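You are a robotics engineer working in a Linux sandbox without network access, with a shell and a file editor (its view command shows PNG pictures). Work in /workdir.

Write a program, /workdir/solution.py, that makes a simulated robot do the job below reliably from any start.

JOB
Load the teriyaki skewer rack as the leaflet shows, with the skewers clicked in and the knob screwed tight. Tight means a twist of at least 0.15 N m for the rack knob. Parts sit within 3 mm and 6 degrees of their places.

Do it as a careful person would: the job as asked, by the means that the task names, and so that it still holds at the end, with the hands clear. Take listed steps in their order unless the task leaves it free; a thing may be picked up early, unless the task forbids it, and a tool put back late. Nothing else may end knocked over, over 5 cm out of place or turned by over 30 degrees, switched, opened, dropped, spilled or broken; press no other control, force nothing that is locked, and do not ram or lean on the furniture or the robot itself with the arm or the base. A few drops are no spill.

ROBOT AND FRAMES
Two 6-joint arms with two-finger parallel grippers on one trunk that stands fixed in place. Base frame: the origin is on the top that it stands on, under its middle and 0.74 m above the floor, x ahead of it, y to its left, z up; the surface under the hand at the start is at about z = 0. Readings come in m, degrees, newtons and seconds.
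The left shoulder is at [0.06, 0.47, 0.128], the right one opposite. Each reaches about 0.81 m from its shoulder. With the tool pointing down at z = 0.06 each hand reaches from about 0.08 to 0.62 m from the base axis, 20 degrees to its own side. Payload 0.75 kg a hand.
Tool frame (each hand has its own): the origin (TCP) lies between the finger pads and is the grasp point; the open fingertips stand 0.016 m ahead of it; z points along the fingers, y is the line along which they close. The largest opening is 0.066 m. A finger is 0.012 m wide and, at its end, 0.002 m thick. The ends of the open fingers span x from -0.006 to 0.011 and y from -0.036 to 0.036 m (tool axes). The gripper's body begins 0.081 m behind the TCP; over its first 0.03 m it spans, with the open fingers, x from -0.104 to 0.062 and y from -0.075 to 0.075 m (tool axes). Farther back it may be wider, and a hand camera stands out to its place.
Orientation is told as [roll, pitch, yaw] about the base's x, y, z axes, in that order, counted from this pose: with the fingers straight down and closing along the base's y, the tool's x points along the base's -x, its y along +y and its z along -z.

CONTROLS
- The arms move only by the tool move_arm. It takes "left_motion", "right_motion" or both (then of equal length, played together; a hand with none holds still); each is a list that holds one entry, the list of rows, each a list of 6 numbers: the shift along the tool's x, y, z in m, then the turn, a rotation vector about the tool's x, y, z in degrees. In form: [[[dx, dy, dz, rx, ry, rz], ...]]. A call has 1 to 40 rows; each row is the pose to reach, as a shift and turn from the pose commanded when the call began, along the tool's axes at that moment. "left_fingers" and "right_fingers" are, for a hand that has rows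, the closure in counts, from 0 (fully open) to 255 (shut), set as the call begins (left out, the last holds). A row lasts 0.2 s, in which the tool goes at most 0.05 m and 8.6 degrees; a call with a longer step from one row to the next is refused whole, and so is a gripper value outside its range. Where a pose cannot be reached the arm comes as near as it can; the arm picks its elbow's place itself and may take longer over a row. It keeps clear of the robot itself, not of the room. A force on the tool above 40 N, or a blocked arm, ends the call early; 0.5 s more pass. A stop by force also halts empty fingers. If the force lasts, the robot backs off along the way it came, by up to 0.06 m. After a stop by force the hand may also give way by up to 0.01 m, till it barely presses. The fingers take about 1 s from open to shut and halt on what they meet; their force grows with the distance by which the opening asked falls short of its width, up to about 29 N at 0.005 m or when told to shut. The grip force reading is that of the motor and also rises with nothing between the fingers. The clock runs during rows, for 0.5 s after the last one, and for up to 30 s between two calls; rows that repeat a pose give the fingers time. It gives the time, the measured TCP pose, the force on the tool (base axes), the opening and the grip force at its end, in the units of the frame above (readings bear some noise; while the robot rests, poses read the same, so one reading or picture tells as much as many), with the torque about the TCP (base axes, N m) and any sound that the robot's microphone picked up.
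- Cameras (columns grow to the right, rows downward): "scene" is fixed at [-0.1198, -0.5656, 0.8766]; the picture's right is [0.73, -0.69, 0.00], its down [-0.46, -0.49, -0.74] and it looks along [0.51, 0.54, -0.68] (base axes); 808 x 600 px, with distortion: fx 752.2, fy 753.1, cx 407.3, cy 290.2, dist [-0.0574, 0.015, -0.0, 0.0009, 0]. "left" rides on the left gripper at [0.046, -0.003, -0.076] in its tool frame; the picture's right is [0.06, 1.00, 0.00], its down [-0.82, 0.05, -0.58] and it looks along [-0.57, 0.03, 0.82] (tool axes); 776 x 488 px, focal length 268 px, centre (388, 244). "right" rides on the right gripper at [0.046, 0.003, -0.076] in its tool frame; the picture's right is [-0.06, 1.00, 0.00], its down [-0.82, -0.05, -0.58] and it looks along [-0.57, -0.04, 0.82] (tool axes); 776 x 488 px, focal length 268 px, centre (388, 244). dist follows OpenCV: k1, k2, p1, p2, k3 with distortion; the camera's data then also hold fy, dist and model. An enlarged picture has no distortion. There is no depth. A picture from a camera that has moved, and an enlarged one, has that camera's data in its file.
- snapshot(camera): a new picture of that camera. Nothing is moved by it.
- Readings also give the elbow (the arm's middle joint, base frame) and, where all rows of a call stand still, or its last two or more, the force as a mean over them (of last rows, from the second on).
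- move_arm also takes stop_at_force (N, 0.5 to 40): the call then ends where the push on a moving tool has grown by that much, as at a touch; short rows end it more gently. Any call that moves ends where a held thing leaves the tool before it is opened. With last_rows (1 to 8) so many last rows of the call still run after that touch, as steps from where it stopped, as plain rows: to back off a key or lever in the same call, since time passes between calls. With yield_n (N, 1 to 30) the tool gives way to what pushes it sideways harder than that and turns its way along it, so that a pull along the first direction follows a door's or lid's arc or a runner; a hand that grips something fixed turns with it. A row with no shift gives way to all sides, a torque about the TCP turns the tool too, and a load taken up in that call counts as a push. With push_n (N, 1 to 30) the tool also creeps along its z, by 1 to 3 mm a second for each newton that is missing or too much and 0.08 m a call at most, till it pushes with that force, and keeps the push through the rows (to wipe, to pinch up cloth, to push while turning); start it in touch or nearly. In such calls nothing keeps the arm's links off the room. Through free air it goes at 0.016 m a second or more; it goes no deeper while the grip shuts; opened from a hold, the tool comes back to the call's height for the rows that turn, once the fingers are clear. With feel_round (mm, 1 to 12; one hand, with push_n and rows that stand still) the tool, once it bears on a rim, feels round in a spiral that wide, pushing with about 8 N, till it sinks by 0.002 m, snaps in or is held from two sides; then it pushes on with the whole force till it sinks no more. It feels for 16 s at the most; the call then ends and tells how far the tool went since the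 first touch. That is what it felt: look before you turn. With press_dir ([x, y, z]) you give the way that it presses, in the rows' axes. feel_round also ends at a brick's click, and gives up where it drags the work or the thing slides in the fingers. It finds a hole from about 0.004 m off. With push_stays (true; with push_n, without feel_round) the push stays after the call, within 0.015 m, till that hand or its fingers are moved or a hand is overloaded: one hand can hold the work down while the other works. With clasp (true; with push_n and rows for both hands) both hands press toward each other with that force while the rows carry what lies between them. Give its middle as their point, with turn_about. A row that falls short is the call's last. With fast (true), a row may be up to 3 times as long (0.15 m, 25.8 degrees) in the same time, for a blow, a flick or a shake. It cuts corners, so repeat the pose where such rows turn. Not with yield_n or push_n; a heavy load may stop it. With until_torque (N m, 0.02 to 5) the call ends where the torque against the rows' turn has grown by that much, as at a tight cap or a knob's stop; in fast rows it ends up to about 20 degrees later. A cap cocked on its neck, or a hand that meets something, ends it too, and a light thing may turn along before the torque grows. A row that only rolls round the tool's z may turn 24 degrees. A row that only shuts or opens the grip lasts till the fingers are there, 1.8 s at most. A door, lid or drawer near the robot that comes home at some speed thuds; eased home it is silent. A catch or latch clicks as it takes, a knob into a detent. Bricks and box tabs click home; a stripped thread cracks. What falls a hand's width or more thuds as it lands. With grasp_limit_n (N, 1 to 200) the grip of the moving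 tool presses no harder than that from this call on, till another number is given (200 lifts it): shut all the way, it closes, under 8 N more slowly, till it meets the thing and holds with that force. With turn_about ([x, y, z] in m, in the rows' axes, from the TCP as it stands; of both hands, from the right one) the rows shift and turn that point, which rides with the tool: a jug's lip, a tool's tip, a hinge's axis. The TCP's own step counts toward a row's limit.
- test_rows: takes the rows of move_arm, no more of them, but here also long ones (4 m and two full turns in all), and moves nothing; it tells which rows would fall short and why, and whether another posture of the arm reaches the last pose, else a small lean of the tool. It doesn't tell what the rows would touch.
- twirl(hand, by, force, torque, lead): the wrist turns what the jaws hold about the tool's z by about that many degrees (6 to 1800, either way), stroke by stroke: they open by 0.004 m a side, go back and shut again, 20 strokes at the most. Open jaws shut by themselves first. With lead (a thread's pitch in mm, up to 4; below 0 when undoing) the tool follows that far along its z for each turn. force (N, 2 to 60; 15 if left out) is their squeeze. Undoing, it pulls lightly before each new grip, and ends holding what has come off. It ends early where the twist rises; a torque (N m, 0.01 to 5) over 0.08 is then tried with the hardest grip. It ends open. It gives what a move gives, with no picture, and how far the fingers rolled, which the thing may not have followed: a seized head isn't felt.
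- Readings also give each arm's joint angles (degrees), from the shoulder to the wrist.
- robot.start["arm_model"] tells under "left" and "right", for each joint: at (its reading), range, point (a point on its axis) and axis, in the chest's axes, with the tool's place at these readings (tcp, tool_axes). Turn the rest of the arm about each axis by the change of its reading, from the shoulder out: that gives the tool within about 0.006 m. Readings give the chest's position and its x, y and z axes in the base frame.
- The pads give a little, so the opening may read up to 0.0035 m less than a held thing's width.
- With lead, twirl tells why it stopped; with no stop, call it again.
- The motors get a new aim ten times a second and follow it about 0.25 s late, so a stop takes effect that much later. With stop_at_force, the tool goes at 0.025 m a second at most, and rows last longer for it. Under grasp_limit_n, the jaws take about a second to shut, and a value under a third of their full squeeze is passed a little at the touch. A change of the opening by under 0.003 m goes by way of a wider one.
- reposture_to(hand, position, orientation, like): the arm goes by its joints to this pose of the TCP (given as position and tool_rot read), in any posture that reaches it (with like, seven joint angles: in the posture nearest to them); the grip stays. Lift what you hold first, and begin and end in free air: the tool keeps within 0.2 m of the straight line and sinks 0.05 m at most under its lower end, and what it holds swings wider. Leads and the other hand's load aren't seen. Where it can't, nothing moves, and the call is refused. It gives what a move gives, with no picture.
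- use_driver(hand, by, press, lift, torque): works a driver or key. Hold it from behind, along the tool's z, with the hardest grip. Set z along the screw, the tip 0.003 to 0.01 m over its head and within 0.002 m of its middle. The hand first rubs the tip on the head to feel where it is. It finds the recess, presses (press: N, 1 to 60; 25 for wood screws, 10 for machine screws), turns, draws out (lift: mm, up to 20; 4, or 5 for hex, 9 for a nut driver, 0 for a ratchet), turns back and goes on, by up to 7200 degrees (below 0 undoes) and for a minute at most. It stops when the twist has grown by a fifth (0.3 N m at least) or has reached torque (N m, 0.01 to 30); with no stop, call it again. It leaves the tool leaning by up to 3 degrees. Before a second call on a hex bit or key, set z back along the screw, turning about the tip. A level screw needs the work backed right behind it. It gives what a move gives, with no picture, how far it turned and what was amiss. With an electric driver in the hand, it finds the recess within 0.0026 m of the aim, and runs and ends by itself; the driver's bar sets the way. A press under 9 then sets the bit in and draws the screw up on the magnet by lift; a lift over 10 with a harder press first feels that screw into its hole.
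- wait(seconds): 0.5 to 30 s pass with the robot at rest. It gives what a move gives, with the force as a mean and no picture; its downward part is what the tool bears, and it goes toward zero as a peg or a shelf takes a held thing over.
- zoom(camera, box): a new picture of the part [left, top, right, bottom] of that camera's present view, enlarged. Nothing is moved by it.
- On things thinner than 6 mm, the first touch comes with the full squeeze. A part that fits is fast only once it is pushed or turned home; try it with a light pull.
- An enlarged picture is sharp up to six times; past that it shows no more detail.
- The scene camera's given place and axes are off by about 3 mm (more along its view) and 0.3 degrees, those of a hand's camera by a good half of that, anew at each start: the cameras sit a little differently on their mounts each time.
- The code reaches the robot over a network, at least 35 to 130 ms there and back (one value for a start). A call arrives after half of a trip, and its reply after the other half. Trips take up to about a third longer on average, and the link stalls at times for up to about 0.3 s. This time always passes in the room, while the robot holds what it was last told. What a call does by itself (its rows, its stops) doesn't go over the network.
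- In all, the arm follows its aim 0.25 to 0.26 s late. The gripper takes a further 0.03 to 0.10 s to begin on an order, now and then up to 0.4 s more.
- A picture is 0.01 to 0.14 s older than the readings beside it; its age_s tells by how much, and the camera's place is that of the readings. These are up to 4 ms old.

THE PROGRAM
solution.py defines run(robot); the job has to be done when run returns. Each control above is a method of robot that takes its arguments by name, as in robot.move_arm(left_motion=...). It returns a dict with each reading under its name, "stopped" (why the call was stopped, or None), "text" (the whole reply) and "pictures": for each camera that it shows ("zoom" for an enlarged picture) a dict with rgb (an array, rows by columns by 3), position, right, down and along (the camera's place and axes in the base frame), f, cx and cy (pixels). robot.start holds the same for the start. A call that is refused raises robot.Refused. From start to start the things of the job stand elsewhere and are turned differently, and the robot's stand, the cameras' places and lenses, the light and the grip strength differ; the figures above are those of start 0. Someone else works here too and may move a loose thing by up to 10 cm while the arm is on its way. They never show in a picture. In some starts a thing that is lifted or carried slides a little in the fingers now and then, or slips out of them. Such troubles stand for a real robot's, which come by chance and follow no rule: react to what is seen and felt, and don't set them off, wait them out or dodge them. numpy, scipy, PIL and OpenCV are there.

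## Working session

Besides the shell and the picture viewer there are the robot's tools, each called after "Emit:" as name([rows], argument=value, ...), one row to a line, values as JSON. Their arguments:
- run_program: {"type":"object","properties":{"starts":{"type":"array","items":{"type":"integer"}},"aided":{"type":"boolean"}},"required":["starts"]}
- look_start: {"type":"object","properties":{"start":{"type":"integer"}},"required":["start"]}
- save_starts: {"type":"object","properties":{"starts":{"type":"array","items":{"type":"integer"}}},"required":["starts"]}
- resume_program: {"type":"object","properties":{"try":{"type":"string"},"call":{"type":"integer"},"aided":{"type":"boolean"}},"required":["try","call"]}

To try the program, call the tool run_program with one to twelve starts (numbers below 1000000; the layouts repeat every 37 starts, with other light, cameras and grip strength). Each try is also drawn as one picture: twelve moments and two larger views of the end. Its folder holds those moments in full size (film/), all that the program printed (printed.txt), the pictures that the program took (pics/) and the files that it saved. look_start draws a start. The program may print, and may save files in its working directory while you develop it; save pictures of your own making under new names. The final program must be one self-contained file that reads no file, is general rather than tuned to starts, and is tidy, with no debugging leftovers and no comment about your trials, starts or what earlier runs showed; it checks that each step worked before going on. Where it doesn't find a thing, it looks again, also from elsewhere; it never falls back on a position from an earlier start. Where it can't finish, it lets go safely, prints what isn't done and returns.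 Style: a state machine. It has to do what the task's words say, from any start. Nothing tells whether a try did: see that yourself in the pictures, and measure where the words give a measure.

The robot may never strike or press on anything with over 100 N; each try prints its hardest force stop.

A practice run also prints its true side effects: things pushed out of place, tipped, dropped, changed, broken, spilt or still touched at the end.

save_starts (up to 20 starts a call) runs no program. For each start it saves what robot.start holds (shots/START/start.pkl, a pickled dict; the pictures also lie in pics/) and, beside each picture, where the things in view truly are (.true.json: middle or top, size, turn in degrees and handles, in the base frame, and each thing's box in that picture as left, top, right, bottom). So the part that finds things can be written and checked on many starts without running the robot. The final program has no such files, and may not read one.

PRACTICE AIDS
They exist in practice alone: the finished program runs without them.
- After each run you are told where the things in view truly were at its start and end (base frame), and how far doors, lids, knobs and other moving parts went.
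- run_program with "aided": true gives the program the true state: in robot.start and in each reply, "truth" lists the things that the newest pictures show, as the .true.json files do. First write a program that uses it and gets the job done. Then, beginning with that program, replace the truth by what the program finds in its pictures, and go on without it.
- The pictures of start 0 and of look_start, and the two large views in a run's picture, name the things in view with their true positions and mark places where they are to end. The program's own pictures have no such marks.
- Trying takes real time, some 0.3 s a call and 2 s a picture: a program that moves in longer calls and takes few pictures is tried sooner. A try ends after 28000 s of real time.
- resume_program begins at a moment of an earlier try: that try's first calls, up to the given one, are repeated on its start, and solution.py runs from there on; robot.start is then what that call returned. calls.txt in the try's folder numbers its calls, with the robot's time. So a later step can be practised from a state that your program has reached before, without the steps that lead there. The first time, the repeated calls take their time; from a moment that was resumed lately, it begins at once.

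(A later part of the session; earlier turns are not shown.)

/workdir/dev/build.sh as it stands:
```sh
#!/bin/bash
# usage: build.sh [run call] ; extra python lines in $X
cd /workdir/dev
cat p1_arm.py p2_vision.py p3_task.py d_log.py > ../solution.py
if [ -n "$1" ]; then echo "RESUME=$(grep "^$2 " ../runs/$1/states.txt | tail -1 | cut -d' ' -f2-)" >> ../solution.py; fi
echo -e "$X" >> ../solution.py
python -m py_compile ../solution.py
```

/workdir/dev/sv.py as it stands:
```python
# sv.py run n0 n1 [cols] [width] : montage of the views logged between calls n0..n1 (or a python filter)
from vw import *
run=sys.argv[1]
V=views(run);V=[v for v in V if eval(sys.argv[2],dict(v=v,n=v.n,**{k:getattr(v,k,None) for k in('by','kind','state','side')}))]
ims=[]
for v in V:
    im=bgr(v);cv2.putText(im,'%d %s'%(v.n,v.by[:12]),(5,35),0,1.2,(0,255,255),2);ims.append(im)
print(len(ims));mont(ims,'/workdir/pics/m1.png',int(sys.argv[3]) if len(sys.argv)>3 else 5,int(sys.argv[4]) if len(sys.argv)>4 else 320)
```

```bash
cd /workdir/dev; cat p2_vision.py
```

```text
# ------------------------------------------------------------------- parts

class Kind(NamedTuple):
    """A sort of thing. Its mark is the middle of its top face, or of the ferrule of a skewer."""
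    name: str
    level: float            # of the mark over the table, where it is laid out
    height: float           # of the mark over the thing's own foot
    radius: float
    rings: tuple            # circular edges as (radius, depth under the mark)
    surround: tuple = ()    # more of them, which show only before it is picked up
    hues: tuple = None      # range of hue in degrees, and least saturation
    hold: float = 0.0       # height of the TCP over the mark in the grip
    opening: float = 0.058
    squeeze: float = 16.0
    gaps: tuple = (0.026, 0.05)
    tilts: tuple = (15, 23, 30, 36)


SKEWER = Kind("skewer", 0.025, 0.018, 0.003, ((0.0058, 0),), ((0.0068, 0.002),), (22, 60, 0.15),
              hold=0.124, opening=0.022, squeeze=200, gaps=(0.0015, 0.006), tilts=(15, 21, 26))
CHICKEN = Kind("chicken", 0.032, 0.024, 0.021, ((0.0043, 0), (0.0057, 0)), hues=(2, 25, 0.15), hold=-0.003)
MUSHROOM = Kind("mushroom", 0.032, 0.022, 0.022, ((0.0041, 0),), ((0.0212, 0.013),), (25, 45, 0.2), hold=-0.003)
PINEAPPLE = Kind("pineapple", 0.026, 0.016, 0.021, ((0.0039, 0.0017),), ((0.0058, 0),), (42, 68, 0.12), hold=0.0035)
BROCCOLI = Kind("broccoli", 0.045, 0.035, 0.021, ((0.004, 0),), hold=-0.005)
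SPIDER = Kind("spider", 0.016, 0.016, 0.012, ((0.004, 0), (0.012, 0)),
              hold=0.0095, opening=0.04, squeeze=200, gaps=(0.019, 0.027), tilts=(0, 12, 22))
KNOB = Kind("knob", 0.022, 0.022, 0.015, ((0.0145, 0),), hues=(-15, 8, 0.3),
            hold=0.001, opening=0.045, squeeze=200, gaps=(0.025, 0.032), tilts=(0, 12, 22))
FOODS = (CHICKEN, MUSHROOM, PINEAPPLE, BROCCOLI)
PARTS = (SKEWER, *FOODS, SPIDER, KNOB)

TRAY = Kind("rack", 0.03, 0.03, 0.1, ((0.1, 0.004), (0.0952, 0.004), (0.088, 0.02)))
SOCKET = Kind("socket", 0.03, 0.02, 0.014, ((0.008, 0), (0.0133, 0)))
EYELET = Kind("eyelet", 0.007, 0.007, 0.01, ((0.0039, 0), (0.0093, 0)))
SEAT_CIRCLE = 0.058
SEAT_BEARINGS = np.array([-60.0, 180.0, 60.0])
ROD_RADIUS = 0.0023
ROD_LENGTH = 0.151
STUD_TOP = 0.159
HUB_TOP = 0.148


# ------------------------------------------------------------------ vision

class Plan:
    """A square piece of a picture, redrawn as if it lay on a level plane seen from above."""

    def __init__(self, view, middle, half, grain):
        self.middle, self.grain = np.asarray(middle, float), grain
        self.reach = int(half / grain)
        steps = np.arange(-self.reach, self.reach + 1) * grain
        self.x, self.y = np.meshgrid(steps, steps)
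        pixels = view.project(self.middle + np.dstack([self.x, self.y, 0 * self.x])).astype(np.float32)
        self.seen = view.holds(pixels)
        smooth = cv2.GaussianBlur(view.rgb.astype(np.float32), (0, 0), 0.35 * grain / grain_at(view, self.middle))
        self.rgb = cv2.remap(smooth, pixels, None, cv2.INTER_LINEAR, borderMode=cv2.BORDER_REPLICATE)

    def peaks(self, score, within, least=-1.0):
        """The local best places of a score map within a distance of the middle, the best first."""
        tops = (score == cv2.dilate(score, np.ones((5, 5)))) & (np.hypot(self.x, self.y) <= within) & self.seen
        cells = np.argwhere(tops & (score > least))
        for row, column in cells[np.argsort(-score[tuple(cells.T)])]:
            shifts = [(a - c) / min(2 * (a + c - 2 * b), -1e-9)
                      for a, b, c in (score[row, column - 1:column + 2], score[row - 1:row + 2, column])]
            offset = (np.array([column, row]) + shifts - self.reach) * self.grain
            yield self.middle + np.r_[offset, 0], float(score[row, column])


def grain_at(view, point):
    return np.linalg.norm(point - view.eye) / view.focal


def slopes(image, blur):
    smooth = cv2.GaussianBlur(image, (0, 0), blur)
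    return cv2.Sobel(smooth, -1, 1, 0, scale=1 / 8), cv2.Sobel(smooth, -1, 0, 1, scale=1 / 8)


def edge_field(rgb, blur=1.2, faint=2.0):
    """Edge directions as doubled angles, so that it is all one which side is the brighter."""
    gx, gy = slopes(24 * np.sqrt(rgb + 10), blur)
    xx, yy, xy = (gx * gx).sum(axis=-1), (gy * gy).sum(axis=-1), (gx * gy).sum(axis=-1)
    level = cv2.dilate(xx + yy, np.ones((5, 5))) + faint ** 2
    return (xx - yy) / level, 2 * xy / level


def band(inner, outer, grain):
    """Weights of a soft-edged annulus that sum to one, and the bearing of each of its cells."""
    reach = int(outer / grain) + 3
    x, y = np.meshgrid(*[np.arange(-reach, reach + 1)] * 2)
    distance = np.hypot(x, y)
    weight = np.exp(-0.5 * ((distance - np.clip(distance, inner / grain, outer / grain)) / 0.8) ** 2)
    return weight / weight.sum(), np.arctan2(y, x)


def ring_score(plan, radius):
    """How well a circular edge is met round each point, up to about 0.8."""
    weight, angle = band(radius, radius, plan.grain)
    first, second = edge_field(plan.rgb)
    return cv2.filter2D(first, -1, weight * np.cos(2 * angle)) + cv2.filter2D(second, -1, weight * np.sin(2 * angle))


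def mean_round(image, inner, outer, grain):
    return cv2.filter2D(np.float32(image), -1, band(inner, outer, grain)[0])


def crown_score(plan, cast, ring):
    """High inside a green crown, and highest on the bore's smooth disc among the florets."""
    red, green, blue = cv2.split(cv2.GaussianBlur(plan.rgb, (0, 0), 0.0008 / plan.grain) / cast)
    crown = (green > 0.97 * red) & (green > 1.25 * blue) & (red < 140)
    rough = np.hypot(*slopes(np.log(plan.rgb[..., 1] + 8), 0.8)).clip(0, 0.25)
    around, inside = mean_round(rough, 0.005, 0.008, plan.grain), mean_round(rough, 0, 0.0032, plan.grain)
    disc = (0.35 * (around - inside) / (around + 0.01) + 0.6 * ring).clip(0)
    return (0.33 * mean_round(crown, 0.005, 0.015, plan.grain)
            + disc * np.clip(3 * mean_round(crown, 0.005, 0.008, plan.grain) - 1, 0, 1))


def colour_score(plan, hues, cast):
    """One where the colour round a point is within the hues, falling to nought outside them."""
    vivid = (np.ptp(plan.rgb, axis=-1) / (plan.rgb.max(axis=-1) + 10)) ** 2 / (plan.rgb.max(axis=-1) + 10)
    colour = mean_round(plan.rgb / cast * vivid[..., None], 0, 0.012, plan.grain)
    hue, saturation, _ = cv2.split(cv2.cvtColor(colour, cv2.COLOR_RGB2HSV))
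    low, high, least = hues
    beyond = np.maximum(np.abs(wrap(hue - (low + high) / 2)) - (high - low) / 2, 0)
    return np.exp(-(beyond / 6) ** 2) * np.clip(2 * saturation / least - 1, 0, 1)


def find_all(view, kind, middle, within, least=-1.0):
    """Marks of a kind on the level of the middle, as (place, score), the best first."""
    rings = kind.rings + kind.surround
    span = max([radius for radius, _ in rings] + [0.012])
    grain = max(0.8 * grain_at(view, middle), span / 110, within / 320, 0.0002)
    plans = {depth: Plan(view, middle - depth * UP, within + span + 6 * grain, grain)
             for depth in {0} | {depth for _, depth in rings}}
    score = np.mean([ring_score(plans[depth], radius) for radius, depth in rings], axis=0)
    if kind.name == BROCCOLI.name:
        score = crown_score(plans[0], view.cast, score)
    if kind.hues:
        score = score * colour_score(plans[0], kind.hues, view.cast)
    return plans[0].peaks(score, within, least)


def find(view, kind, middle, within):
    return next(find_all(view, kind, middle, within), (middle, 0.0))


def find_rod(view, foot, top, within):
    """Fits the two outlines of a rod; within bounds the sideways shift of its foot and its top."""
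    across = unit(np.cross(top - foot, view.eye - foot))
    grain = max(0.0002, 0.7 * grain_at(view, (foot + top) / 2))
    reach = int((max(within) + ROD_RADIUS) / grain) + 5
    parts = np.linspace(0, 1, 80)
    points = (foot + np.outer(parts, top - foot))[:, None] + np.outer(np.arange(-reach, reach + 1) * grain, across)
    pixels = view.project(points).astype(np.float32)
    strip = cv2.remap(view.rgb, pixels, None, cv2.INTER_LINEAR, borderMode=cv2.BORDER_REPLICATE)
    edges = np.maximum(edge_field(strip.astype(np.float32), 1.0, 1.5)[0], 0) * view.holds(pixels)
    sides = [ndimage.shift(edges, (0, side * ROD_RADIUS / grain), order=1) for side in (-1, 1)]
    both = (np.minimum(*sides) + sides[0] + sides[1]) / 3
    low, high = np.meshgrid(*[np.arange(-limit, limit + 1e-9, grain / 2) for limit in within])
    columns = reach + (low[..., None] + (high - low)[..., None] * parts) / grain
    rows = np.broadcast_to(np.arange(len(parts)), columns.shape)
    score = ndimage.map_coordinates(both, [rows, columns], order=1).mean(axis=-1)
    best = np.unravel_index(score.argmax(), score.shape)
    return foot + low[best] * across, top + high[best] * across, float(score[best])


def find_spokes(view, hub, yaws=np.arange(0, 120, 8)):
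    """The yaw of a spider, from its three eyelets, and the score of the middling one."""
    best = (0.0, 0.0)
    for yaw in yaws:
        ends = hub + SEAT_CIRCLE * toward(yaw + SEAT_BEARINGS) - (SPIDER.level - EYELET.level) * UP
        places, scores = zip(*(find(view, EYELET, end, 0.006) for end in ends))
        turns = wrap(bearing((places - hub).T) - yaw - SEAT_BEARINGS)
        best = max(best, (np.median(scores), yaw + np.average(turns, weights=np.power(scores, 4) + 1e-9)))
    return best[1], best[0]


def spot_parts(view, middle, within):
    """The loose parts in a view, each as (kind, place of its mark), the clearest first."""
    candidates = []
    for kind in PARTS:
        for place, score in itertools.islice(find_all(view, kind, at_height(middle, kind.level), within, 0.28), 8):
            if kind is SKEWER:
                score = min(score, 2 * find_rod(view, place + 0.01 * UP, place + 0.1 * UP, (0.002, 0.006))[2] - 0.25)
            if kind is SPIDER:
                score = min(score, find_spokes(view, place)[1])
            if score > 0.28:
                candidates.append((score, kind, place))
    parts = []
    for _, kind, place in sorted(candidates, key=lambda candidate: -candidate[0]):
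        if all(apart(place, other) > 0.025 for _, other in parts):
            parts.append((kind, place))
    return parts


def colour_cast(views):
    """The tint that the light and the camera give to grey things."""
    pixels = np.concatenate([view.rgb[:160:4, ::4].reshape(-1, 3) for view in views]).astype(float)
    peak = pixels.max(axis=1)
    grey = pixels[(pixels.min(axis=1) > 0.72 * peak) & (peak > 50) & (peak < 235)]
    return np.median(grey / grey.mean(axis=1, keepdims=True), axis=0) if len(grey) else np.ones(3)
```

```bash
cd /workdir/dev; sed -n 1,330p p3_task.py
```

```text
def measure(kind, views, guess, within):
    """The place of a mark in space, from views taken side by side."""
    for _ in range(2):
        places, scores = zip(*(find(view, kind, guess, within) for view in views))
        eyes = np.array([view.eye for view in views])
        rays = unit(np.array(places) - eyes)
        place = meet(eyes, rays)[0]
        miss = np.linalg.norm(np.cross(place - eyes, rays), axis=1).max()
        note('measure', kind.name, place * 1e3, np.array(scores), round(miss * 1e3, 2))
        if min(scores) < 0.2 or miss > 0.002 or abs(place[2] - guess[2]) > 0.016:
            raise Setback(f"the {kind.name} cannot be measured")
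        guess = place
    return guess


# -------------------------------------------------------------------- rack

def column(foot, height, radius):
    """An upright obstacle as a pile of balls."""
    return [np.r_[foot + z * UP, radius] for z in np.arange(height - radius, -radius, -0.008)]


class Rack:
    """Where the rack stands and what is on it. Heights count from the sockets' tops."""

    def __init__(self, arm):
        self.arm = arm
        self.centre = self.seats = self.stud = None
        self.yaw = 0.0
        self.loads = [[], [], []]
        self.braced = False

    def pile_top(self, seat):
        return self.seats[seat] + sum(kind.height for kind in self.loads[seat][1:]) * UP

    def balls(self):
        balls = column(self.centre, HUB_TOP - SPIDER.height, 0.009) + column(self.centre, STUD_TOP, 0.004)
        balls += [np.r_[self.centre + 0.097 * toward(angle) - 0.009 * UP, 0.005] for angle in range(0, 360, 6)]
        for seat, load in enumerate(self.loads):
            if load:
                balls += column(self.seats[seat], ROD_LENGTH, SKEWER.radius)
                balls += column(self.seats[seat], (self.pile_top(seat) - self.centre)[2], 0.023)
        return balls

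    def hides(self, place, eye):
        """Whether the line of sight to a place runs through the post or what stands in the sockets."""
        if self.seats is None:
            return False
        balls = np.array([ball for ball in self.balls() if ball[2] > self.centre[2]])
        return (off_segment(balls[:, :3], eye, place) < balls[:, 3] + 0.002).any()

    def sight(self):
        """Finds the tray near where it last stood, then measures it and all that stands on it."""
        arm = self.arm
        arm.watch(self.centre, height=SURVEY_HEIGHT)
        self.centre, score = find(arm.look(), TRAY, self.centre, 0.15)
        if score < 0.3:
            self.centre = None
            raise Setback("the rack is not where it was")
        views = []
        for aside in (-0.07, 0.07):
            arm.watch(self.centre, aside=aside)
            views.append(arm.look_closely(self.centre, 0.105))
        self.centre = self.stud = measure(TRAY, views, self.centre, 0.012)
        self.seats = np.tile(self.centre, (3, 1))
        votes = 0j
        for view, (seat, load) in itertools.product(views, enumerate(self.loads)):
            for place, score in find_all(view, load[-1] if load[1:] else SOCKET, self.pile_top(seat), 0.07, 0.15):
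                if abs(apart(place, self.centre) - SEAT_CIRCLE) < 0.005:
                    votes += score ** 3 * np.exp(3j * np.radians(bearing(place - self.centre) - SEAT_BEARINGS[0]))
        self.yaw += wrap(np.degrees(np.angle(votes)) / 3 - self.yaw, 120)
        self.seats = self.centre + SEAT_CIRCLE * toward(self.yaw + SEAT_BEARINGS)
        note('rack', self.centre * 1e3, round(self.yaw, 2), round(abs(votes), 2))
        for seat, load in enumerate(self.loads):
            if load:
                self.sight_rod(seat)
        if self.braced:
            self.sight_hub()

    def sight_rod(self, seat):
        """Moves a seat to right under the tip of its skewer."""
        top = self.seats[seat] + (ROD_LENGTH - 0.008) * UP
        foot = at_height(top, max(self.pile_top(seat)[2] + 0.003, top[2] - 0.08))
        eyes, rays = [], []
        for aside in (-0.055, 0.055):
            self.arm.watch((foot + top) / 2, -0.015, aside)
            view = self.arm.look_closely([foot, top], 0.012)
            _, tip, score = find_rod(view, foot, top, (0.005, 0.006))
            note('rod', seat, (_ - foot) * 1e3, (tip - top) * 1e3, round(score, 2))
            if score < 0.25:
                raise Setback("a skewer does not stand in its socket")
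            eyes.append(at_height(view.eye, tip[2]))
            rays.append(unit(tip - eyes[-1]))
        self.seats[seat, :2] = meet(np.array(eyes), np.array(rays))[0][:2]
        self.stud = self.seats.mean(axis=0)
        note('seat', seat, (self.seats[seat] - top)[:2] * 1e3)

    def sight_hub(self):
        """Takes the stud's place from the spider's hub, which has to lie on the post's shoulder."""
        guess, views = self.stud + HUB_TOP * UP, []
        for aside in (-0.025, 0.025):
            self.arm.watch(guess, aside=aside)
            views.append(self.arm.look_closely(guess, 0.022))
        hub = measure(SPIDER, views, guess, 0.005)
        note('hub', (hub - guess) * 1e3)
        self.stud = at_height(hub, self.centre[2])

    def check_tray(self, view):
        place, score = find(view, TRAY, self.centre, 0.012)
        note('tray', (place - self.centre) * 1e3, round(score, 2))
        if score < 0.12 or apart(place, self.centre) > 0.003:
            raise Setback("the rack has been moved")


class Grasp(NamedTuple):
    """A way to hold an upright part; it stays upright as long as the tilt is kept."""
    arm: Arm
    kind: Kind
    tilt: float
    heading: float
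    outward: float = 0.0    # off the part's middle, away from the arm's own base

    @property
    def axes(self):
        return attitude(self.heading, self.tilt)

    def pose(self, mark, rise=0.0):
        return mark + (self.kind.hold + rise) * UP + self.outward * toward(self.arm.heading_to(mark)), self.axes

    def viewpoints(self, mark):
        tcp, axes = self.pose(mark)
        return [(tcp + axes @ [0, side * (0.026 + 0.15 * self.kind.hold), -0.06], axes) for side in (-1, 1)]


class Sighting(NamedTuple):
    kind: Kind
    mark: np.ndarray
    yaw: float


# --------------------------------------------------------------------- job

LAYERS = (SKEWER, CHICKEN, MUSHROOM, CHICKEN, PINEAPPLE, BROCCOLI)
SPINS = (0, 25, -25, 50, -50, 75, -75, 100, -100, 130, -130, 160, -160)
SURVEY_HEIGHT = 0.26
PATIENCE = 8

# Poses for calibration as x, y, z, tilt, spin, roll, and the places that cover each arm's part of the table.
TOURS = {
    "left": [(0.25, 0.42, 0.30, -10, 0, 0), (0.36, 0.44, 0.30, -15, 0, 0), (0.34, 0.33, 0.28, 0, -50, 0),
             (0.22, 0.30, 0.26, 10, 20, 0), (0.22, 0.22, 0.24, 25, 50, 0), (0.30, 0.20, 0.30, -15, 0, 0),
             (0.30, 0.17, 0.26, 0, 40, 20), (0.30, 0.17, 0.26, 0, 40, -20), (0.33, 0.15, 0.25, 0, 130, 0),
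             (0.33, 0.15, 0.25, 0, 70, 0), (0.28, 0.05, 0.24, 15, 50, 0), (0.25, 0.07, 0.24, 0, -20, 0)],
    "right": [(0.28, -0.40, 0.28, 0, 0, 0), (0.22, -0.30, 0.26, 15, -40, 0), (0.30, -0.25, 0.28, -15, 0, 0),
              (0.30, -0.17, 0.26, 0, -40, 20), (0.30, -0.17, 0.26, 0, -40, -20), (0.33, -0.15, 0.25, 0, -130, 0),
              (0.33, -0.12, 0.25, 0, -70, 0), (0.28, -0.05, 0.24, 20, -40, 0), (0.28, -0.12, 0.24, 0, 20, 0)]}
SURVEYS = {
    "left": [(0.21, 0.12), (0.37, 0.13), (0.42, 0.30), (0.48, 0.45), (0.30, 0.45), (0.23, 0.32)],
    "right": [(0.25, -0.04), (0.39, -0.04), (0.39, -0.19), (0.25, -0.19)]}


class Job:
    """The state machine. Each state does one stage, checks it, and returns the next state."""

    def __init__(self, robot):
        self.left, self.right = Arm(robot, "left"), Arm(robot, "right")
        self.arm = self.left
        self.rack = Rack(self.left)
        self.steps = [(kind, seat) for kind in LAYERS for seat in range(3)] + [(SPIDER, None), (KNOB, None)]
        self.sightings, self.vacated = [], []
        self.part = self.grasp = self.held = None
        self.setbacks = 0

    @property
    def kind(self):
        return self.steps[0][0]

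    @property
    def seat(self):
        return self.steps[0][1]

    # ---- helpers

    def use(self, arm):
        """Only one arm is out at a time."""
        if arm is not self.arm:
            self.park()
        self.arm = arm
        return arm

    def park(self):
        self.arm.travel(self.arm.shoulder + [0.22, 0, 0], attitude(0), 0.29)

    def scan(self, place, within, aside=0.0):
        """Looks at a place and renews what is known of the things round it."""
        place = at_height(place, 0.025)
        self.arm.watch(place, aside=aside, height=SURVEY_HEIGHT)
        view = self.arm.look_closely(place, within)
        self.record(view, place, within + 0.02)
        if self.rack.centre is None:
            centre, score = find(view, TRAY, at_height(place, TRAY.level), within + 0.02)
            self.rack.centre = centre if score > 0.35 else None

    def record(self, view, place, within):
        seen = [Sighting(kind, mark, find_spokes(view, mark)[0] if kind is SPIDER else 0.0)
                for kind, mark in spot_parts(view, place, within) if not self.rack.hides(mark, view.eye)]
        note('seen', ' '.join('%s(%.0f,%.0f)' % (s.kind.name[:2], *s.mark[:2] * 1e3) for s in seen))
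        self.sightings = seen + [old for old in self.sightings if apart(old.mark, place) > within / 2
                                 and all(apart(old.mark, new.mark) > 0.03 for new in seen)]

    def loose_parts(self):
        """Sighted parts of the kind that is due, the handiest first."""
        home = self.rack.centre if self.kind is SKEWER else self.left.shoulder
        parts = [part for part in self.sightings if part.kind is self.kind
                 and all(apart(part.mark, seat) > 0.025 for seat in self.rack.seats)]
        return sorted(parts, key=lambda part: apart(part.mark, home))

    def balls(self):
        """All known obstacles but the part in work."""
        balls = self.rack.balls()
        for kind, mark, _ in self.sightings:
            if apart(mark, self.part.mark) > 0.02:
                balls += column(mark, ROD_LENGTH if kind is SKEWER else 0.001, kind.radius)
        return np.array(balls)

    def plan_grasp(self, arm, tilt, mark, outward=0.0):
        """A grasp that has room; after a setback another heading is tried first."""
        radial, balls = self.use(arm).heading_to(mark), self.balls()
        spins = wrap(self.part.yaw + SEAT_BEARINGS - radial) if self.kind is SPIDER else SPINS
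        for spin in sorted(spins, key=lambda spin: abs(spin - (0, 0, 50, -50)[self.setbacks % 4])):
            grasp = Grasp(arm, self.kind, tilt, radial + spin, outward)
            poses = grasp.viewpoints(mark) + [grasp.pose(mark, 0.05), grasp.pose(mark)]
            if arm.can_take(poses, self.kind.opening, balls):
                return grasp
        return None

    def grasps(self):
        """Ways to fetch the part, the best first. The right arm only brings it nearer to the left."""
        mark = self.part.mark
        for outward, tilt in itertools.product((0.0, 0.004, 0.008) if self.kind in FOODS else (0.0,), self.kind.tilts):
            if tilt > 25 and self.free_spots():
                yield self.plan_grasp(self.right, 15, mark)
            if self.plan_delivery(tilt):
                yield self.plan_grasp(self.left, tilt, mark, outward)

    def free_spots(self):
        """Places nearer to the left arm than the part, from which that arm has taken other pieces."""
        home = self.left.shoulder
        return sorted((spot for spot in self.vacated if apart(spot, self.right.shoulder) < 0.6
                       and apart(spot, home) < apart(self.part.mark, home) - 0.03
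                       and apart(spot, self.rack.centre) > TRAY.radius + 0.04
                       and all(apart(spot, part.mark) > 0.05 for part in self.sightings)),
                      key=lambda spot: apart(spot, home))

    def plan_delivery(self, tilt):
        """The tool's axes over the rack and, for food, how low the TCP can go there."""
        rack, kind, balls = self.rack, self.kind, self.balls()
        target = rack.stud if self.seat is None else rack.seats[self.seat]
        radial = self.use(self.left).heading_to(target)
        spins = sorted(wrap(rack.yaw + SEAT_BEARINGS - radial), key=abs) if kind is SPIDER else SPINS
        if kind in FOODS:
            lowest = rack.pile_top(self.seat)[2] + kind.height + kind.hold + 0.006
            heights = np.maximum(lowest, target[2] + np.array([0.095, 0.11, 0.125, 0.145]))
        else:
            heights = [target[2] + kind.hold + (0 if kind is SKEWER else HUB_TOP)]
        balls = balls[np.linalg.norm(balls[:, :2] - target[:2], axis=1) > 0.005]
        for height, spin in itertools.product(heights, spins):
            axes = attitude(radial + spin, tilt)
            poses = [(at_height(target, z), axes) for z in (TRAVEL_HEIGHT, height)]
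            if self.left.can_take(poses, kind.opening, balls):
                return axes, height
        return None

    def tcp_for(self, mark, axes):
        """Where the TCP has to be for the held part's mark to be at a place."""
        return mark - axes @ self.held

    def look_at_held(self, also=()):
        """A picture of the held part, the place of its mark in the tool's frame, and the score."""
        guess = self.arm.tcp + self.arm.axes @ self.held
        view = self.arm.look_closely([guess, *also], 0.024)
        mark, score = find(view, self.kind._replace(surround=(), hues=None), guess, 0.008)
        note('held', (mark - guess) @ self.arm.axes * 1e3, round(score, 2), self.arm.gap)
        return view, (mark - view.tcp) @ view.tool_axes, score

    def confirm_hold(self, also=()):
        view, held, score = self.look_at_held(also)
        if score < 0.2 or not self.holding() or np.linalg.norm(held - self.held) > 0.0035 + 0.03 * self.kind.hold:
            raise Setback(f"the {self.kind.name} has slid in the fingers")
        self.held = held
        return view

    def holding(self):
        return self.held is not None and self.kind.gaps[0] < self.arm.gap < self.kind.gaps[1]

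    def carry(self, mark, axes):
        """Takes the held part over a place; a hanging skewer goes round whatever stands tall."""
        arm, goal = self.arm, at_height(self.tcp_for(mark, axes), TRAVEL_HEIGHT)
        if self.kind is SKEWER:
            start = at_height(arm.tcp, TRAVEL_HEIGHT)
            tall = np.array([at_height(ball, TRAVEL_HEIGHT) for ball in self.balls() if ball[2] > 0.1])
            corners = [arm.above((start + goal) / 2 + [x, y, 0], axes)[0]
                       for x, y in itertools.product(np.linspace(-0.14, 0.14, 15), repeat=2)]
            arm.travel(max(corners, key=lambda corner: min(
                0.035, off_segment(tall, start, corner).min(), off_segment(tall, corner, goal).min())
                - 0.02 * (apart(start, corner) + apart(corner, goal))), axes, step=0.015)
        arm.travel(goal, axes, step=0.02)

    def let_go(self):
        arm = self.arm
        arm.grip(min(arm.gap + 0.016, self.kind.opening))
        self.held = None
        arm.move(arm.above(arm.tcp, arm.axes, arm.tcp[2] + 0.04), step=0.01, learn=0)
        arm.travel(arm.tcp, arm.axes, step=0.02)

    def set_down(self, mark, axes):
        arm, position = self.arm, self.tcp_for(mark, axes)
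        self.carry(mark, axes)
        arm.move((position + 0.05 * UP, axes), step=0.02)
        arm.come_down(position + (0.022 if self.kind is SKEWER else 0.01) * UP, axes)
        arm.lower(position - 0.012 * UP, axes, lag=0.002)
        note('set down', (arm.tcp - position) * 1e3)
        self.let_go()
        self.sightings.append(self.part._replace(mark=mark))

    # ---- states

    def start(self):
```

```bash
cd /workdir/dev; sed -n 331,640p p3_task.py; cat d_log.py
```

```text
        for arm in (self.left, self.right):
            arm.travel(arm.tcp, arm.axes, 0.3)
        return self.calibrate_arms

    def calibrate_arms(self):
        for arm in (self.right, self.left):
            if arm.errors.any():
                continue
            views = []
            for *position, tilt, spin, roll in TOURS[self.use(arm).side]:
                arm.move((position, attitude(arm.heading_to(position), tilt, spin, roll)))
                views.append(arm.look())
            if calibrate(arm, views) < 60:
                arm.errors = np.zeros_like(arm.errors)
                raise Setback("the camera shows too little to calibrate the arm")
            arm.cast = colour_cast(views)
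            note('calibrated', arm.side, arm.errors.tolist(), arm.cast.tolist())
            for place in SURVEYS[arm.side]:
                self.scan(place, 0.12)
        return self.sight_rack

    def search(self):
        """Looks the table over again, from other places each time, nearest to the hand first."""
        shift = 0.04 * toward(137 * self.setbacks)[:2] * min(self.setbacks, 2)
        places = [(arm, place + shift) for arm in (self.left, self.right) for place in SURVEYS[arm.side]]
        for arm, place in sorted(places, key=lambda entry: (entry[0] is not self.arm, apart(entry[1], self.arm.tcp))):
            rack_lost = self.rack.centre is None
            self.use(arm)
            self.scan(place, 0.12)
            if rack_lost and self.rack.centre is not None:
                return self.sight_rack
            if not rack_lost and self.loose_parts():
                return self.choose_part
        raise Setback(f"no {'rack' if self.rack.centre is None else self.kind.name} is to be seen")

    def sight_rack(self):
        if self.rack.centre is None:
            return self.search
        self.use(self.left)
        self.rack.sight()
        return self.choose_part

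    def choose_part(self):
        for self.part in self.loose_parts():
            self.grasp = next(filter(None, self.grasps()), None)
            if self.grasp:
                return self.approach
        if self.loose_parts():
            self.sightings = [part for part in self.sightings if part.kind is not self.kind]
            raise Setback(f"no {self.kind.name} is within reach")
        return self.search

    def approach(self):
        """Makes sure that the part still lies there, and measures it from close by."""
        grasp, mark = self.grasp, self.part.mark
        note('grasp', grasp.arm.side, mark * 1e3, grasp.tilt, round(grasp.heading - grasp.arm.heading_to(mark)))
        arm = self.use(grasp.arm)
        self.scan(mark, 0.045, aside=0.04 if self.kind is SKEWER else 0.0)
        there = [part for part in self.loose_parts() if apart(part.mark, mark) < 0.02]
        if not there:
            self.scan(mark, 0.13)
            raise Setback(f"the {self.kind.name} is not where it was")
        self.part, views = there[0], []
        self.sightings = [part for part in self.sightings if part is not self.part]
        viewpoints = grasp.viewpoints(self.part.mark)
        arm.travel(*viewpoints[0], gap=self.kind.opening)
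        for pose in viewpoints:
            arm.move(pose)
            views.append(arm.look_closely(self.part.mark, 0.032))
        mark = measure(self.kind, views, self.part.mark, 0.014)
        self.part = self.part._replace(mark=mark)
        return self.pick

    def pick(self):
        arm, grasp, mark = self.arm, self.grasp, self.part.mark
        arm.move(grasp.pose(mark, 0.05), learn=0.5)
        arm.come_down(*grasp.pose(mark))
        note('at grasp', (arm.tcp - grasp.pose(mark)[0]) * 1e3, arm.force)
        arm.grip(0, grasp_limit_n=self.kind.squeeze)
        self.held = (mark - arm.tcp) @ arm.axes * [1, 0, 1]
        if not self.holding():
            raise Setback(f"the fingers have missed the {self.kind.name}")
        if self.kind in FOODS:
            _, held, score = self.look_at_held()
            self.held = held if score > 0.25 else self.held
        arm.move((arm.tcp + 0.045 * UP, grasp.axes), step=0.006, learn=0)
        if arm is self.right:
            return self.ferry
        if self.kind in FOODS:
            self.vacated.append(mark - self.kind.height * UP)
        return {SKEWER: self.seat_skewer, SPIDER: self.seat_spider, KNOB: self.seat_knob}.get(self.kind, self.thread)

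    def ferry(self):
        for spot in self.free_spots():
            mark = spot + self.kind.height * UP
            grasp = self.plan_grasp(self.right, self.grasp.tilt, mark)
            if grasp:
                self.set_down(mark, grasp.axes)
                return self.choose_part
        raise Setback("there is no free spot between the arms")

    def seat_skewer(self):
        arm, socket = self.arm, self.rack.seats[self.seat]
        axes, _ = self.plan_delivery(self.grasp.tilt)
        self.carry(socket, axes)
        for _ in range(3):
            arm.move((self.tcp_for(socket + 0.04 * UP, axes), axes), step=0.012)
            socket, score = find(self.confirm_hold([socket]), SOCKET, socket, 0.005)
            note('socket', (socket - self.rack.seats[self.seat]) * 1e3, round(score, 2))
            if score < 0.25:
                raise Setback("the rack has been moved")
            position = self.tcp_for(socket, axes)
            arm.come_down(position + 0.021 * UP, axes, tolerance=0.0008)
            note('over socket', (arm.tcp - position) * 1e3)
            arm.lower(position - 0.014 * UP, axes, lag=0.005)
            note('in socket', (arm.tcp - position) * 1e3, arm.force)
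            if "snap" in arm.reply["text"]:
                self.let_go()
                return self.check_skewer
        raise Setback("the skewer does not click in")

    def check_skewer(self):
        seat = self.seat
        state = self.next_step()
        self.rack.sight_rod(seat)
        return state

    def thread(self):
        """Passes a piece over the skewer's tip and takes it as far down as the hand has room."""
        arm, kind = self.arm, self.kind
        tip = self.rack.seats[self.seat] + ROD_LENGTH * UP
        axes, lowest = self.plan_delivery(self.grasp.tilt)
        self.carry(tip, axes)
        self.confirm_hold()
        foot, top = tip - 0.055 * UP, tip - 0.025 * UP
        found = find_rod(arm.look_closely([foot, top], 0.012), foot, top, (0.003, 0.003))
        note('rod ahead', (found[0] - foot) * 1e3, (found[1] - top) * 1e3, round(found[2], 2))
        if found[2] < 0.25:
            raise Setback("the rack has been moved")
        entry = self.tcp_for(tip + kind.height * UP, axes)
        arm.come_down(entry + 0.004 * UP, axes)
        note('over tip', (arm.tcp - entry) * 1e3, arm.force)
        arm.lower(entry - 0.012 * UP, axes)
        note('on tip', (arm.tcp - entry) * 1e3, arm.force, lowest)
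        if arm.tcp[2] > entry[2] - 0.009:
            raise Setback("the piece does not pass the tip")
        for z in np.linspace(arm.tcp[2], lowest, 5)[1:]:
            arm.move((at_height(entry, z), axes), step=0.005, learn=0)
            note('  down', (arm.tcp - at_height(entry, z)) * 1e3, arm.force)
            if arm.tcp[2] > z + 0.004:
                break
        self.let_go()
        return self.check_pile

    def check_pile(self):
        mark = self.rack.pile_top(self.seat) + self.kind.height * UP
        for aside in (0.0, 0.05, -0.05):
            self.arm.watch(mark, aside=aside)
            place, score = find(self.arm.look_closely(mark, 0.035), self.kind, mark, 0.006)
            note('pile', (place - mark) * 1e3, round(score, 2))
            if score > 0.15:
                return self.next_step()
        raise Setback(f"the {self.kind.name} is not on its skewer")

    def seat_spider(self):
        arm, rack = self.arm, self.rack
        hub = rack.stud + HUB_TOP * UP
        axes, _ = self.plan_delivery(self.grasp.tilt)
        for _ in range(3):
            self.carry(hub, axes)
            self.confirm_hold()
            view = arm.look()
            rack.check_tray(view)
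            yaw, score = find_spokes(view, view.tcp + view.tool_axes @ self.held, rack.yaw + np.array([-8, 0, 8]))
            wanted = rack.yaw + np.mean(wrap(bearing((rack.seats - rack.stud).T) - SEAT_BEARINGS - rack.yaw))
            note('spokes', yaw, wanted, score)
            if score < 0.2:
                raise Setback("the spider hangs askew")
            axes = attitude(bearing(view.tool_axes[:, 1]) - 90 + wanted - yaw, self.grasp.tilt)
            position = self.tcp_for(hub, axes)
            arm.come_down(position + 0.031 * UP, axes, tolerance=0.0008)
            arm.lower(position - 0.01 * UP, axes, lag=0.0035)
            note('spider', (arm.tcp - position) * 1e3, arm.force)
            if abs(arm.tcp[2] - position[2]) < 0.005:
                self.let_go()
                return self.check_spider
        raise Setback("the spider does not go down")

    def check_spider(self):
        self.rack.braced = True
        state = self.next_step()
        self.rack.sight_hub()
        return state

    def seat_knob(self):
        """Feels the stud's top with the knob's underside, then lets the stud into the hole."""
        arm = self.arm
        top = self.rack.stud + (STUD_TOP + KNOB.height) * UP
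        axes = attitude(self.stroke()[0], self.grasp.tilt)
        self.carry(top, axes)
        self.confirm_hold()
        self.rack.check_tray(arm.look())
        position = self.tcp_for(top, axes)
        beside = position + 0.006 * axes[:, 1]
        arm.come_down(beside + 0.005 * UP, axes, tolerance=0.002)
        arm.lower(beside - 0.009 * UP, axes, lag=0.002)
        position[2] = arm.tcp[2]
        note('stud top', (arm.tcp - beside) * 1e3, arm.force)
        arm.come_down(position + 0.002 * UP, axes, tolerance=0.0006)
        arm.lower(position - 0.008 * UP, axes, lag=0.002)
        for angle in range(0, 1080, 45):
            note('knob', angle, (arm.tcp - position) * 1e3, arm.force)
            if arm.tcp[2] < position[2] - 0.003:
                return self.screw
            arm.move((position + (0.0008 + angle * 2e-6) * toward(angle) - (position[2] - arm.tcp[2] + 0.0025) * UP, axes), learn=0)
        raise Setback("the knob does not find the stud")

    def stroke(self):
        """The first and last heading of a tightening stroke, as wide as the reach allows."""
        position = at_height(self.rack.stud, TRAVEL_HEIGHT)
        radial = self.left.heading_to(position)
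        half = max(spin for spin in range(0, 151, 10)
                   if spin == 0 or self.left.reaches(position, attitude(radial + spin, self.grasp.tilt)))
        return radial + half, radial - half

    def screw(self):
        """Turns stroke by stroke until the twist stands well above that of free running."""
        arm, tilt, twists = self.arm, self.grasp.tilt, []
        first, last = self.stroke()
        heading, turned = first, 0
        while turned < 3600:
            excess = twists[-1] - np.median(twists) if twists else 0.0
            if len(twists) > 2 and min(twists[-2:]) - np.median(twists) > 0.25:
                note('tight', turned, np.array(twists[-10:]), np.median(twists), arm.tcp * 1e3)
                arm.grip(0)
                self.let_go()
                return self.next_step()
            if heading <= last:
                note('stroke', turned, (arm.tcp - self.rack.stud) * 1e3, arm.force, np.array(twists[-20:]))
                height = arm.tcp[2]
                arm.grip(KNOB.opening)
                arm.move(*[(at_height(self.rack.stud, height), attitude(back, tilt))
                           for back in np.linspace(last, first, 4)[1:]])
                arm.come_down(at_height(self.rack.stud, height), attitude(first, tilt), tolerance=0.0008)
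                arm.grip(0)
                heading = first
                if not self.holding():
                    raise Setback("the knob has left the stud")
            step = 4 if excess > 0.07 else 15
            heading, turned = heading - step, turned + step
            arm.move((at_height(self.rack.stud, arm.tcp[2] - (0.002 if turned < 720 else 0.0002)),
                      attitude(heading, tilt)), learn=0)
            twists.append(arm.reply["left_ft_torque"][2])
        raise Setback("the knob does not come tight")

    def next_step(self):
        kind, seat = self.steps.pop(0)
        if seat is not None:
            self.rack.loads[seat].append(kind)
        self.setbacks = 0
        return self.choose_part if self.steps else self.finish

    def recover(self):
        """Puts back what is still held and takes a fresh look at the rack."""
        if self.holding():
            self.set_down(self.part.mark, self.grasp.axes)
        else:
            self.let_go()
        return self.calibrate_arms if self.setbacks < PATIENCE else self.finish

    def finish(self):
        self.park()
        return None


def run(robot):
    job = Job(robot)
    state = job.start
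    while state and job.setbacks < PATIENCE + 3:
        try:
            state = state()
        except (Setback, robot.Refused) as trouble:
            print(f"{state.__name__}: {trouble}")
            job.setbacks += 1
            state = job.recover
    if job.steps:
        print("Not done:", ", ".join(kind.name for kind, _ in job.steps))


import pickle, time, builtins, sys, traceback, io
np.set_printoptions(precision=2,suppress=True,linewidth=200)
_out=open('out.txt','w')
class Log:
    me=None
    def __init__(s,robot):
        s.r=robot; s.start=robot.start; s.Refused=robot.Refused; s.n=0; Log.me=s; s.clock=0
        s.f=open('log.pkl','wb'); s.put('start',{},robot.start,0)
    def put(s,name,kw,rep,dt):
        d={k:v for k,v in rep.items() if k!='pictures'}
        d['pictures']={c:{k:v for k,v in p.items() if k!='rgb'} for c,p in rep.get('pictures',{}).items()}
        pickle.dump((s.n,name,kw,d,dt),s.f); s.f.flush(); s.n+=1; s.clock=rep.get('clock',s.clock); s.truth=rep.get('truth')
        if name not in('zoom','snapshot','test_rows','start'):
            x=[l for l in rep['text'].split('\n') if not l.startswith(('left_','right_','chest','clock','left joints','right joints'))]
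            if x or rep['stopped']: note('  >>',name,rep['stopped'],x)
    def __getattr__(s,name):
        def f(**kw):
            t=time.time(); rep=getattr(s.r,name)(**kw); s.put(name,kw,rep,time.time()-t); return rep
        return f
def note(*a): builtins.print('[%d]'%(Log.me.n-1),*a,file=_out,flush=True)
def print(*a): note('!!',*a); builtins.print(*a)
_vf=open('views.pkl','wb')
def _wrap(fn):
    def g(self,*a,**k):
        v=fn(self,*a,**k); d=dict(v.__dict__); d.pop('rgb'); d['n']=Log.me.n-1; d['side']=self.side; d['errors']=self.errors; d['gap']=self.gap;d['nominal']=self.nominal_mount
        d['by']=sys._getframe(1).f_code.co_name; d['args']=a; d['kind']=_now[0]; d['state']=_now[1]
        T=Log.me.truth
        if T and d['by'] in('look_at_held','thread'):
            t=min([t for t in T if 'centre' in t],key=lambda t:np.linalg.norm(t['centre']-self.tcp));note('   truth',t['name'],np.array(t['centre'])*1e3,(t['centre']-self.tcp)@attitude(bearing(self.axes[:,1])-90)*1e3,'tilt',t.get('tilt'),'yaw',round(wrap(t['yaw']-bearing(self.axes[:,1]))))
        pickle.dump(d,_vf); _vf.flush(); return v
    return g
Arm.look=_wrap(Arm.look); Arm.look_closely=_wrap(Arm.look_closely)
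_now=['','']
def _state(job):
    r=job.rack
    return dict(arms={a.side:dict(errors=a.errors.tolist(),cast=a.cast.tolist(),bias=a.bias.tolist(),command=a.command.tolist(),told=[m.tolist() for m in a.told_mount]) for a in (job.left,job.right)},
        arm=job.arm.side,left=len(job.steps),seen=[(s.kind.name,s.mark.tolist(),float(s.yaw)) for s in job.sightings],vacated=[v.tolist() for v in job.vacated],
        rack=dict(centre=r.centre.tolist(),seats=r.seats.tolist(),stud=r.stud.tolist()),yaw=float(r.yaw))
def _restore(job,S):
    K={k.name:k for k in PARTS}
    for a in (job.left,job.right):
        d=S['arms'][a.side]
        for k in ('errors','cast','bias','command'): setattr(a,k,np.array(d[k]))
        a.told_mount=tuple(np.array(m) for m in d['told']); a.nominal_mount=a.nominal_mount[0],a.told_mount[1]; a.read(a.reply)
    job.arm=getattr(job,S['arm'])
    while len(job.steps)>S['left']: job.next_step()
    job.rack.braced=S['left']<2
    job.sightings=[Sighting(K[n],np.array(m),y) for n,m,y in S['seen']]; job.vacated=[np.array(v) for v in S['vacated']]
    for k,v in S['rack'].items(): setattr(job.rack,k,np.array(v))
    job.rack.yaw=S['yaw']
RESUME=None; STOP_AT=0; HOOK=None
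def run(robot):
    if 'left_position' not in robot.start: robot.start.update(robot.wait(seconds=.5))
    robot=Log(robot)
    for c in ('left','right'):
        if c not in robot.start['pictures']: robot.start['pictures'][c]=robot.snapshot(camera=c)['pictures'][c]
    job=Job(robot); state=job.start; t0=time.time(); sf=open('states.txt','w')
    if RESUME: _restore(job,RESUME); state=job.choose_part
    if HOOK: state=HOOK(job) or state
    while state and job.setbacks<PATIENCE+3:
        _now[:]=job.kind.name if job.steps else '',state.__name__
        if state.__name__=='choose_part':
            note('=====',len(job.steps),_now[0],job.seat,'clock',robot.clock,'real',round(time.time()-t0))
            builtins.print(robot.n-1,_state(job),file=sf,flush=True)
            if len(job.steps)<=STOP_AT: break
        try: state=state()
        except (Setback,robot.Refused) as trouble:
            print(f"{state.__name__}: {trouble}"); job.setbacks+=1; state=job.recover
        except Exception:
            note(traceback.format_exc()); raise
    note('END',len(job.steps),'clock',robot.clock,'real',round(time.time()-t0))
```

```bash
cd /workdir; ls runs | tail -5; grep "=====" runs/024_start0/out.txt | tail -4; cut -d' ' -f1 runs/024_start0/states.txt | tr '\n' ' '; head -3 runs/024_start0/calls.txt; tail -3 runs/024_start0/calls.txt; wc -l runs/024_start0/calls.txt; tail -5 runs/024_start0/out.txt
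```

```text
020_start44
021_start7
022_start0
023_start0
024_start0
[831] ===== 2 spider None clock 2069.1 real 767
[883] ===== 2 spider None clock 2152.6 real 823
[922] ===== 2 spider None clock 2211.1 real 862
[926] ===== 2 spider None clock 2218.1 real 872
2 35 41 92 147 197 245 285 327 390 454 511 547 622 663 703 785 831 883 922 926 1 1.2 s move_arm
2 3.4 s move_arm
3 5.2 s move_arm
1685 2276.2 s move_arm
1686 2279.3 s move_arm
1687 2282.5 s move_arm
1687 runs/024_start0/calls.txt
[946] tray [ 0.16 -0.04  0.  ] 0.23
[946] spokes 6.140309567951033 -0.33993678791958837 0.08200368285179138
[946] !! seat_spider: the spider hangs askew
[958] set down [ 1.28  0.05 -0.43]
[962] END 2 clock 2282.5 real 913
```

```bash
cd /workdir/dev; sed -n 1553,1559p ../runs/024_start0/calls.txt; X="PATIENCE=3" ./build.sh 024_start0 831
```

```text
1553 2065.2 s move_arm
1554 2067.1 s move_arm
1555 2069.1 s move_arm
1556 2069.3 s zoom
1557 2069.4 s test_rows
1558 2069.7 s test_rows
1559 2072.7 s move_arm
```

Emit:
resume_program(try="024_start0", call=1556, aided=true)

```text
start 0: the program ran to its end; ended at 2319 s after 163 calls; force stops 0; side effects: none; picture: runs/025_start0/film.png
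truly, at the start (base frame, m): skewer rack middle [0.361, 0.145, 0.094], turned -90.0 degrees; chicken chunk middle [0.22, 0.445, 0.02], turned 107.0 degrees; chicken chunk middle [0.241, 0.376, 0.02], turned 154.0 degrees; chicken chunk middle [0.262, 0.307, 0.02], turned -159.0 degrees; mushroom cap middle [0.25, -0.027, 0.021], turned 118.0 degrees; mushroom cap middle [0.247, -0.099, 0.021], turned 165.0 degrees; mushroom cap middle [0.243, -0.171, 0.021], turned -148.0 degrees; chicken chunk middle [0.289, 0.466, 0.02], turned 169.0 degrees; chicken chunk middle [0.31, 0.397, 0.02], turned -144.0 degrees; chicken chunk middle [0.331, 0.328, 0.02], turned -97.0 degrees; pineapple chunk middle [0.32, -0.031, 0.018], turned -180.0 degrees; pineapple chunk middle [0.317, -0.104, 0.018], turned -133.0 degrees; pineapple chunk middle [0.315, -0.176, 0.018], turned -86.0 degrees; broccoli crown middle [0.394, -0.034, 0.029], turned -149.0 degrees; broccoli crown middle [0.39, -0.106, 0.029], turned -102.0 degrees; broccoli crown middle [0.387, -0.178, 0.029], turned -55.0 degrees
truly, at the end (base frame, m): skewer rack middle [0.361, 0.145, 0.094], turned -90.0 degrees; chicken chunk middle [0.389, 0.194, 0.088], turned -178.0 degrees; chicken chunk middle [0.389, 0.094, 0.042], turned 132.0 degrees; chicken chunk middle [0.39, 0.196, 0.042], turned 175.0 degrees; mushroom cap middle [0.39, 0.094, 0.065], turned 141.0 degrees; mushroom cap middle [0.304, 0.144, 0.065], turned 180.0 degrees; mushroom cap middle [0.388, 0.196, 0.065], turned -110.0 degrees; chicken chunk middle [0.303, 0.145, 0.042], turned 128.0 degrees; chicken chunk middle [0.389, 0.094, 0.088], turned -179.0 degrees; chicken chunk middle [0.304, 0.145, 0.088], turned -126.0 degrees; pineapple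 chunk middle [0.389, 0.095, 0.108], turned 140.0 degrees; pineapple chunk middle [0.303, 0.143, 0.108], turned -121.0 degrees; pineapple chunk middle [0.391, 0.195, 0.108], turned 14.0 degrees; broccoli crown middle [0.39, 0.096, 0.135], turned -136.0 degrees; broccoli crown middle [0.302, 0.145, 0.135], turned -70.0 degrees; broccoli crown middle [0.389, 0.195, 0.135], turned -20.0 degrees
seat_spider: the spider hangs askew
seat_spider: the rack has been moved
seat_spider: the rack has been moved
```

```bash
cd /workdir; cat runs/025_start0/out.txt | cut -c1-200; cd dev; python sv.py 025_start0 "state=='seat_spider'" 3 640
```

```text
[2] ===== 2 spider None clock 2069.4 real 0
[4] grasp left [476.81 466.68  16.  ] 0 -49
[6] seen sp(477,467)
[11] measure spider [477.06 466.46  12.74] [0.43 0.36] 0.11
[11] measure spider [477.03 466.52  12.75] [0.57 0.53] 0.08
[17] at grasp [ 0.51 -0.27  0.65] [ 2.9 -0.9  1.7]
[23]    truth broccoli crown [302. 145. 135.] [ 30.69 -43.16 100.85] tilt 0 yaw -100
[23] held [-0.32 -1.43  0.01] 0.37 0.0233
[24] tray [-0.08 -0.15  0.  ] 0.21
[24] spokes 9.113462825063495 -0.21012177228765927 0.07360081374645233
[24] !! seat_spider: the spider hangs askew
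[40] set down [ 0.95 -0.61 -0.  ]
[50] measure rack [357.19 141.89  31.09] [0.35 0.31] 0.04
[50] measure rack [357.07 142.04  31.4 ] [0.33 0.29] 0.18
[50] rack [357.07 142.04  31.4 ] 4.68 33.81
[52] rod 0 [ 0.17 -3.    0.  ] [ 0.17 -3.    0.  ] 0.4
[54] rod 0 [-3.75  0.59  0.  ] [-3.56  0.56  0.  ] 0.45
[54] seat 0 [-4.26 -3.13]
[56] rod 1 [0.25 4.59 0.  ] [0.23 4.29 0.  ] 0.47
[58] rod 1 [-1.16  0.3   0.  ] [-1.16  0.3   0.  ] 0.3
[58] seat 1 [-0.1  4.3]
[60] rod 2 [ 0.65 -3.54  0.  ] [ 0.62 -3.34  0.  ] 0.47
[62] rod 2 [ 4.2  -0.03  0.  ] [ 4.2  -0.03  0.  ] 0.66
[62] seat 2 [ 4.29 -2.78]
[62] ===== 2 spider None clock 2163.0 real 74
[64] grasp left [477.03 466.52  12.75] 0 11
[66] seen sp(478,465)
[71] measure spider [477.68 465.19  14.5 ] [0.42 0.39] 0.04
[71] measure spider [477.71 465.18  14.47] [0.49 0.46] 0.02
[80] at grasp [-0.18 -0.45 -1.16] [ 0.3 -0.3  1.9]
[86]    truth broccoli crown [390.  96. 135.] [-54.49   1.25  99.93] tilt 0 yaw -171
[86] held [ 0.14 -1.17  0.  ] 0.26 0.0232
[87] tray [ 0.75 -0.96  0.  ] 0.07
[87] !! seat_spider: the rack has been moved
[98] set down [ 1.01 -0.43  1.57]
[108] measure rack [356.92 142.2   31.36] [0.3  0.28] 0.15
[108] measure rack [356.94 142.19  31.2 ] [0.3  0.29] 0.14
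[108] rack [356.94 142.19  31.2 ] 5.38 36.5
[110] rod 0 [ 0.18 -3.6   0.  ] [ 0.18 -3.6   0.  ] 0.4
[112] rod 0 [-3.96  0.57  0.  ] [-3.96  0.57  0.  ] 0.49
[112] seat 0 [-4.73 -3.69]
[114] rod 1 [0.24 4.99 0.  ] [0.24 4.99 0.  ] 0.54
[116] rod 1 [-1.55  0.39  0.  ] [-1.16  0.3   0.  ] 0.29
[116] seat 1 [0.09 4.99]
[118] rod 2 [ 0.77 -3.93  0.  ] [ 0.77 -3.93  0.  ] 0.42
[120] rod 2 [ 5.   -0.06  0.  ] [ 5.   -0.06  0.  ] 0.62
[120] seat 2 [ 5.1  -3.24]
[120] ===== 2 spider None clock 2252.2 real 149
[122] grasp left [477.71 465.18  14.47] 0 10
[124] seen sp(480,465)
[129] measure spider [480.01 465.3   14.83] [0.42 0.39] 0.02
[129] measure spider [480.03 465.3   14.8 ] [0.47 0.45] 0.0
[134] at grasp [-0.4   0.33  0.19] [-2.2 -0.9  2.2]
[140]    truth broccoli crown [302. 145. 135.] [ 35.39 -42.14 101.44] tilt 0 yaw -106
[140] held [ 0.25 -1.72  0.  ] 0.3 0.0232
[141] tray [ 0.98 -1.09  0.  ] 0.08
[141] !! seat_spider: the rack has been moved
[158] set down [ 1.01 -0.31 -0.51]
[163] END 2 clock 2318.9 real 204
warning 36 35
6
```

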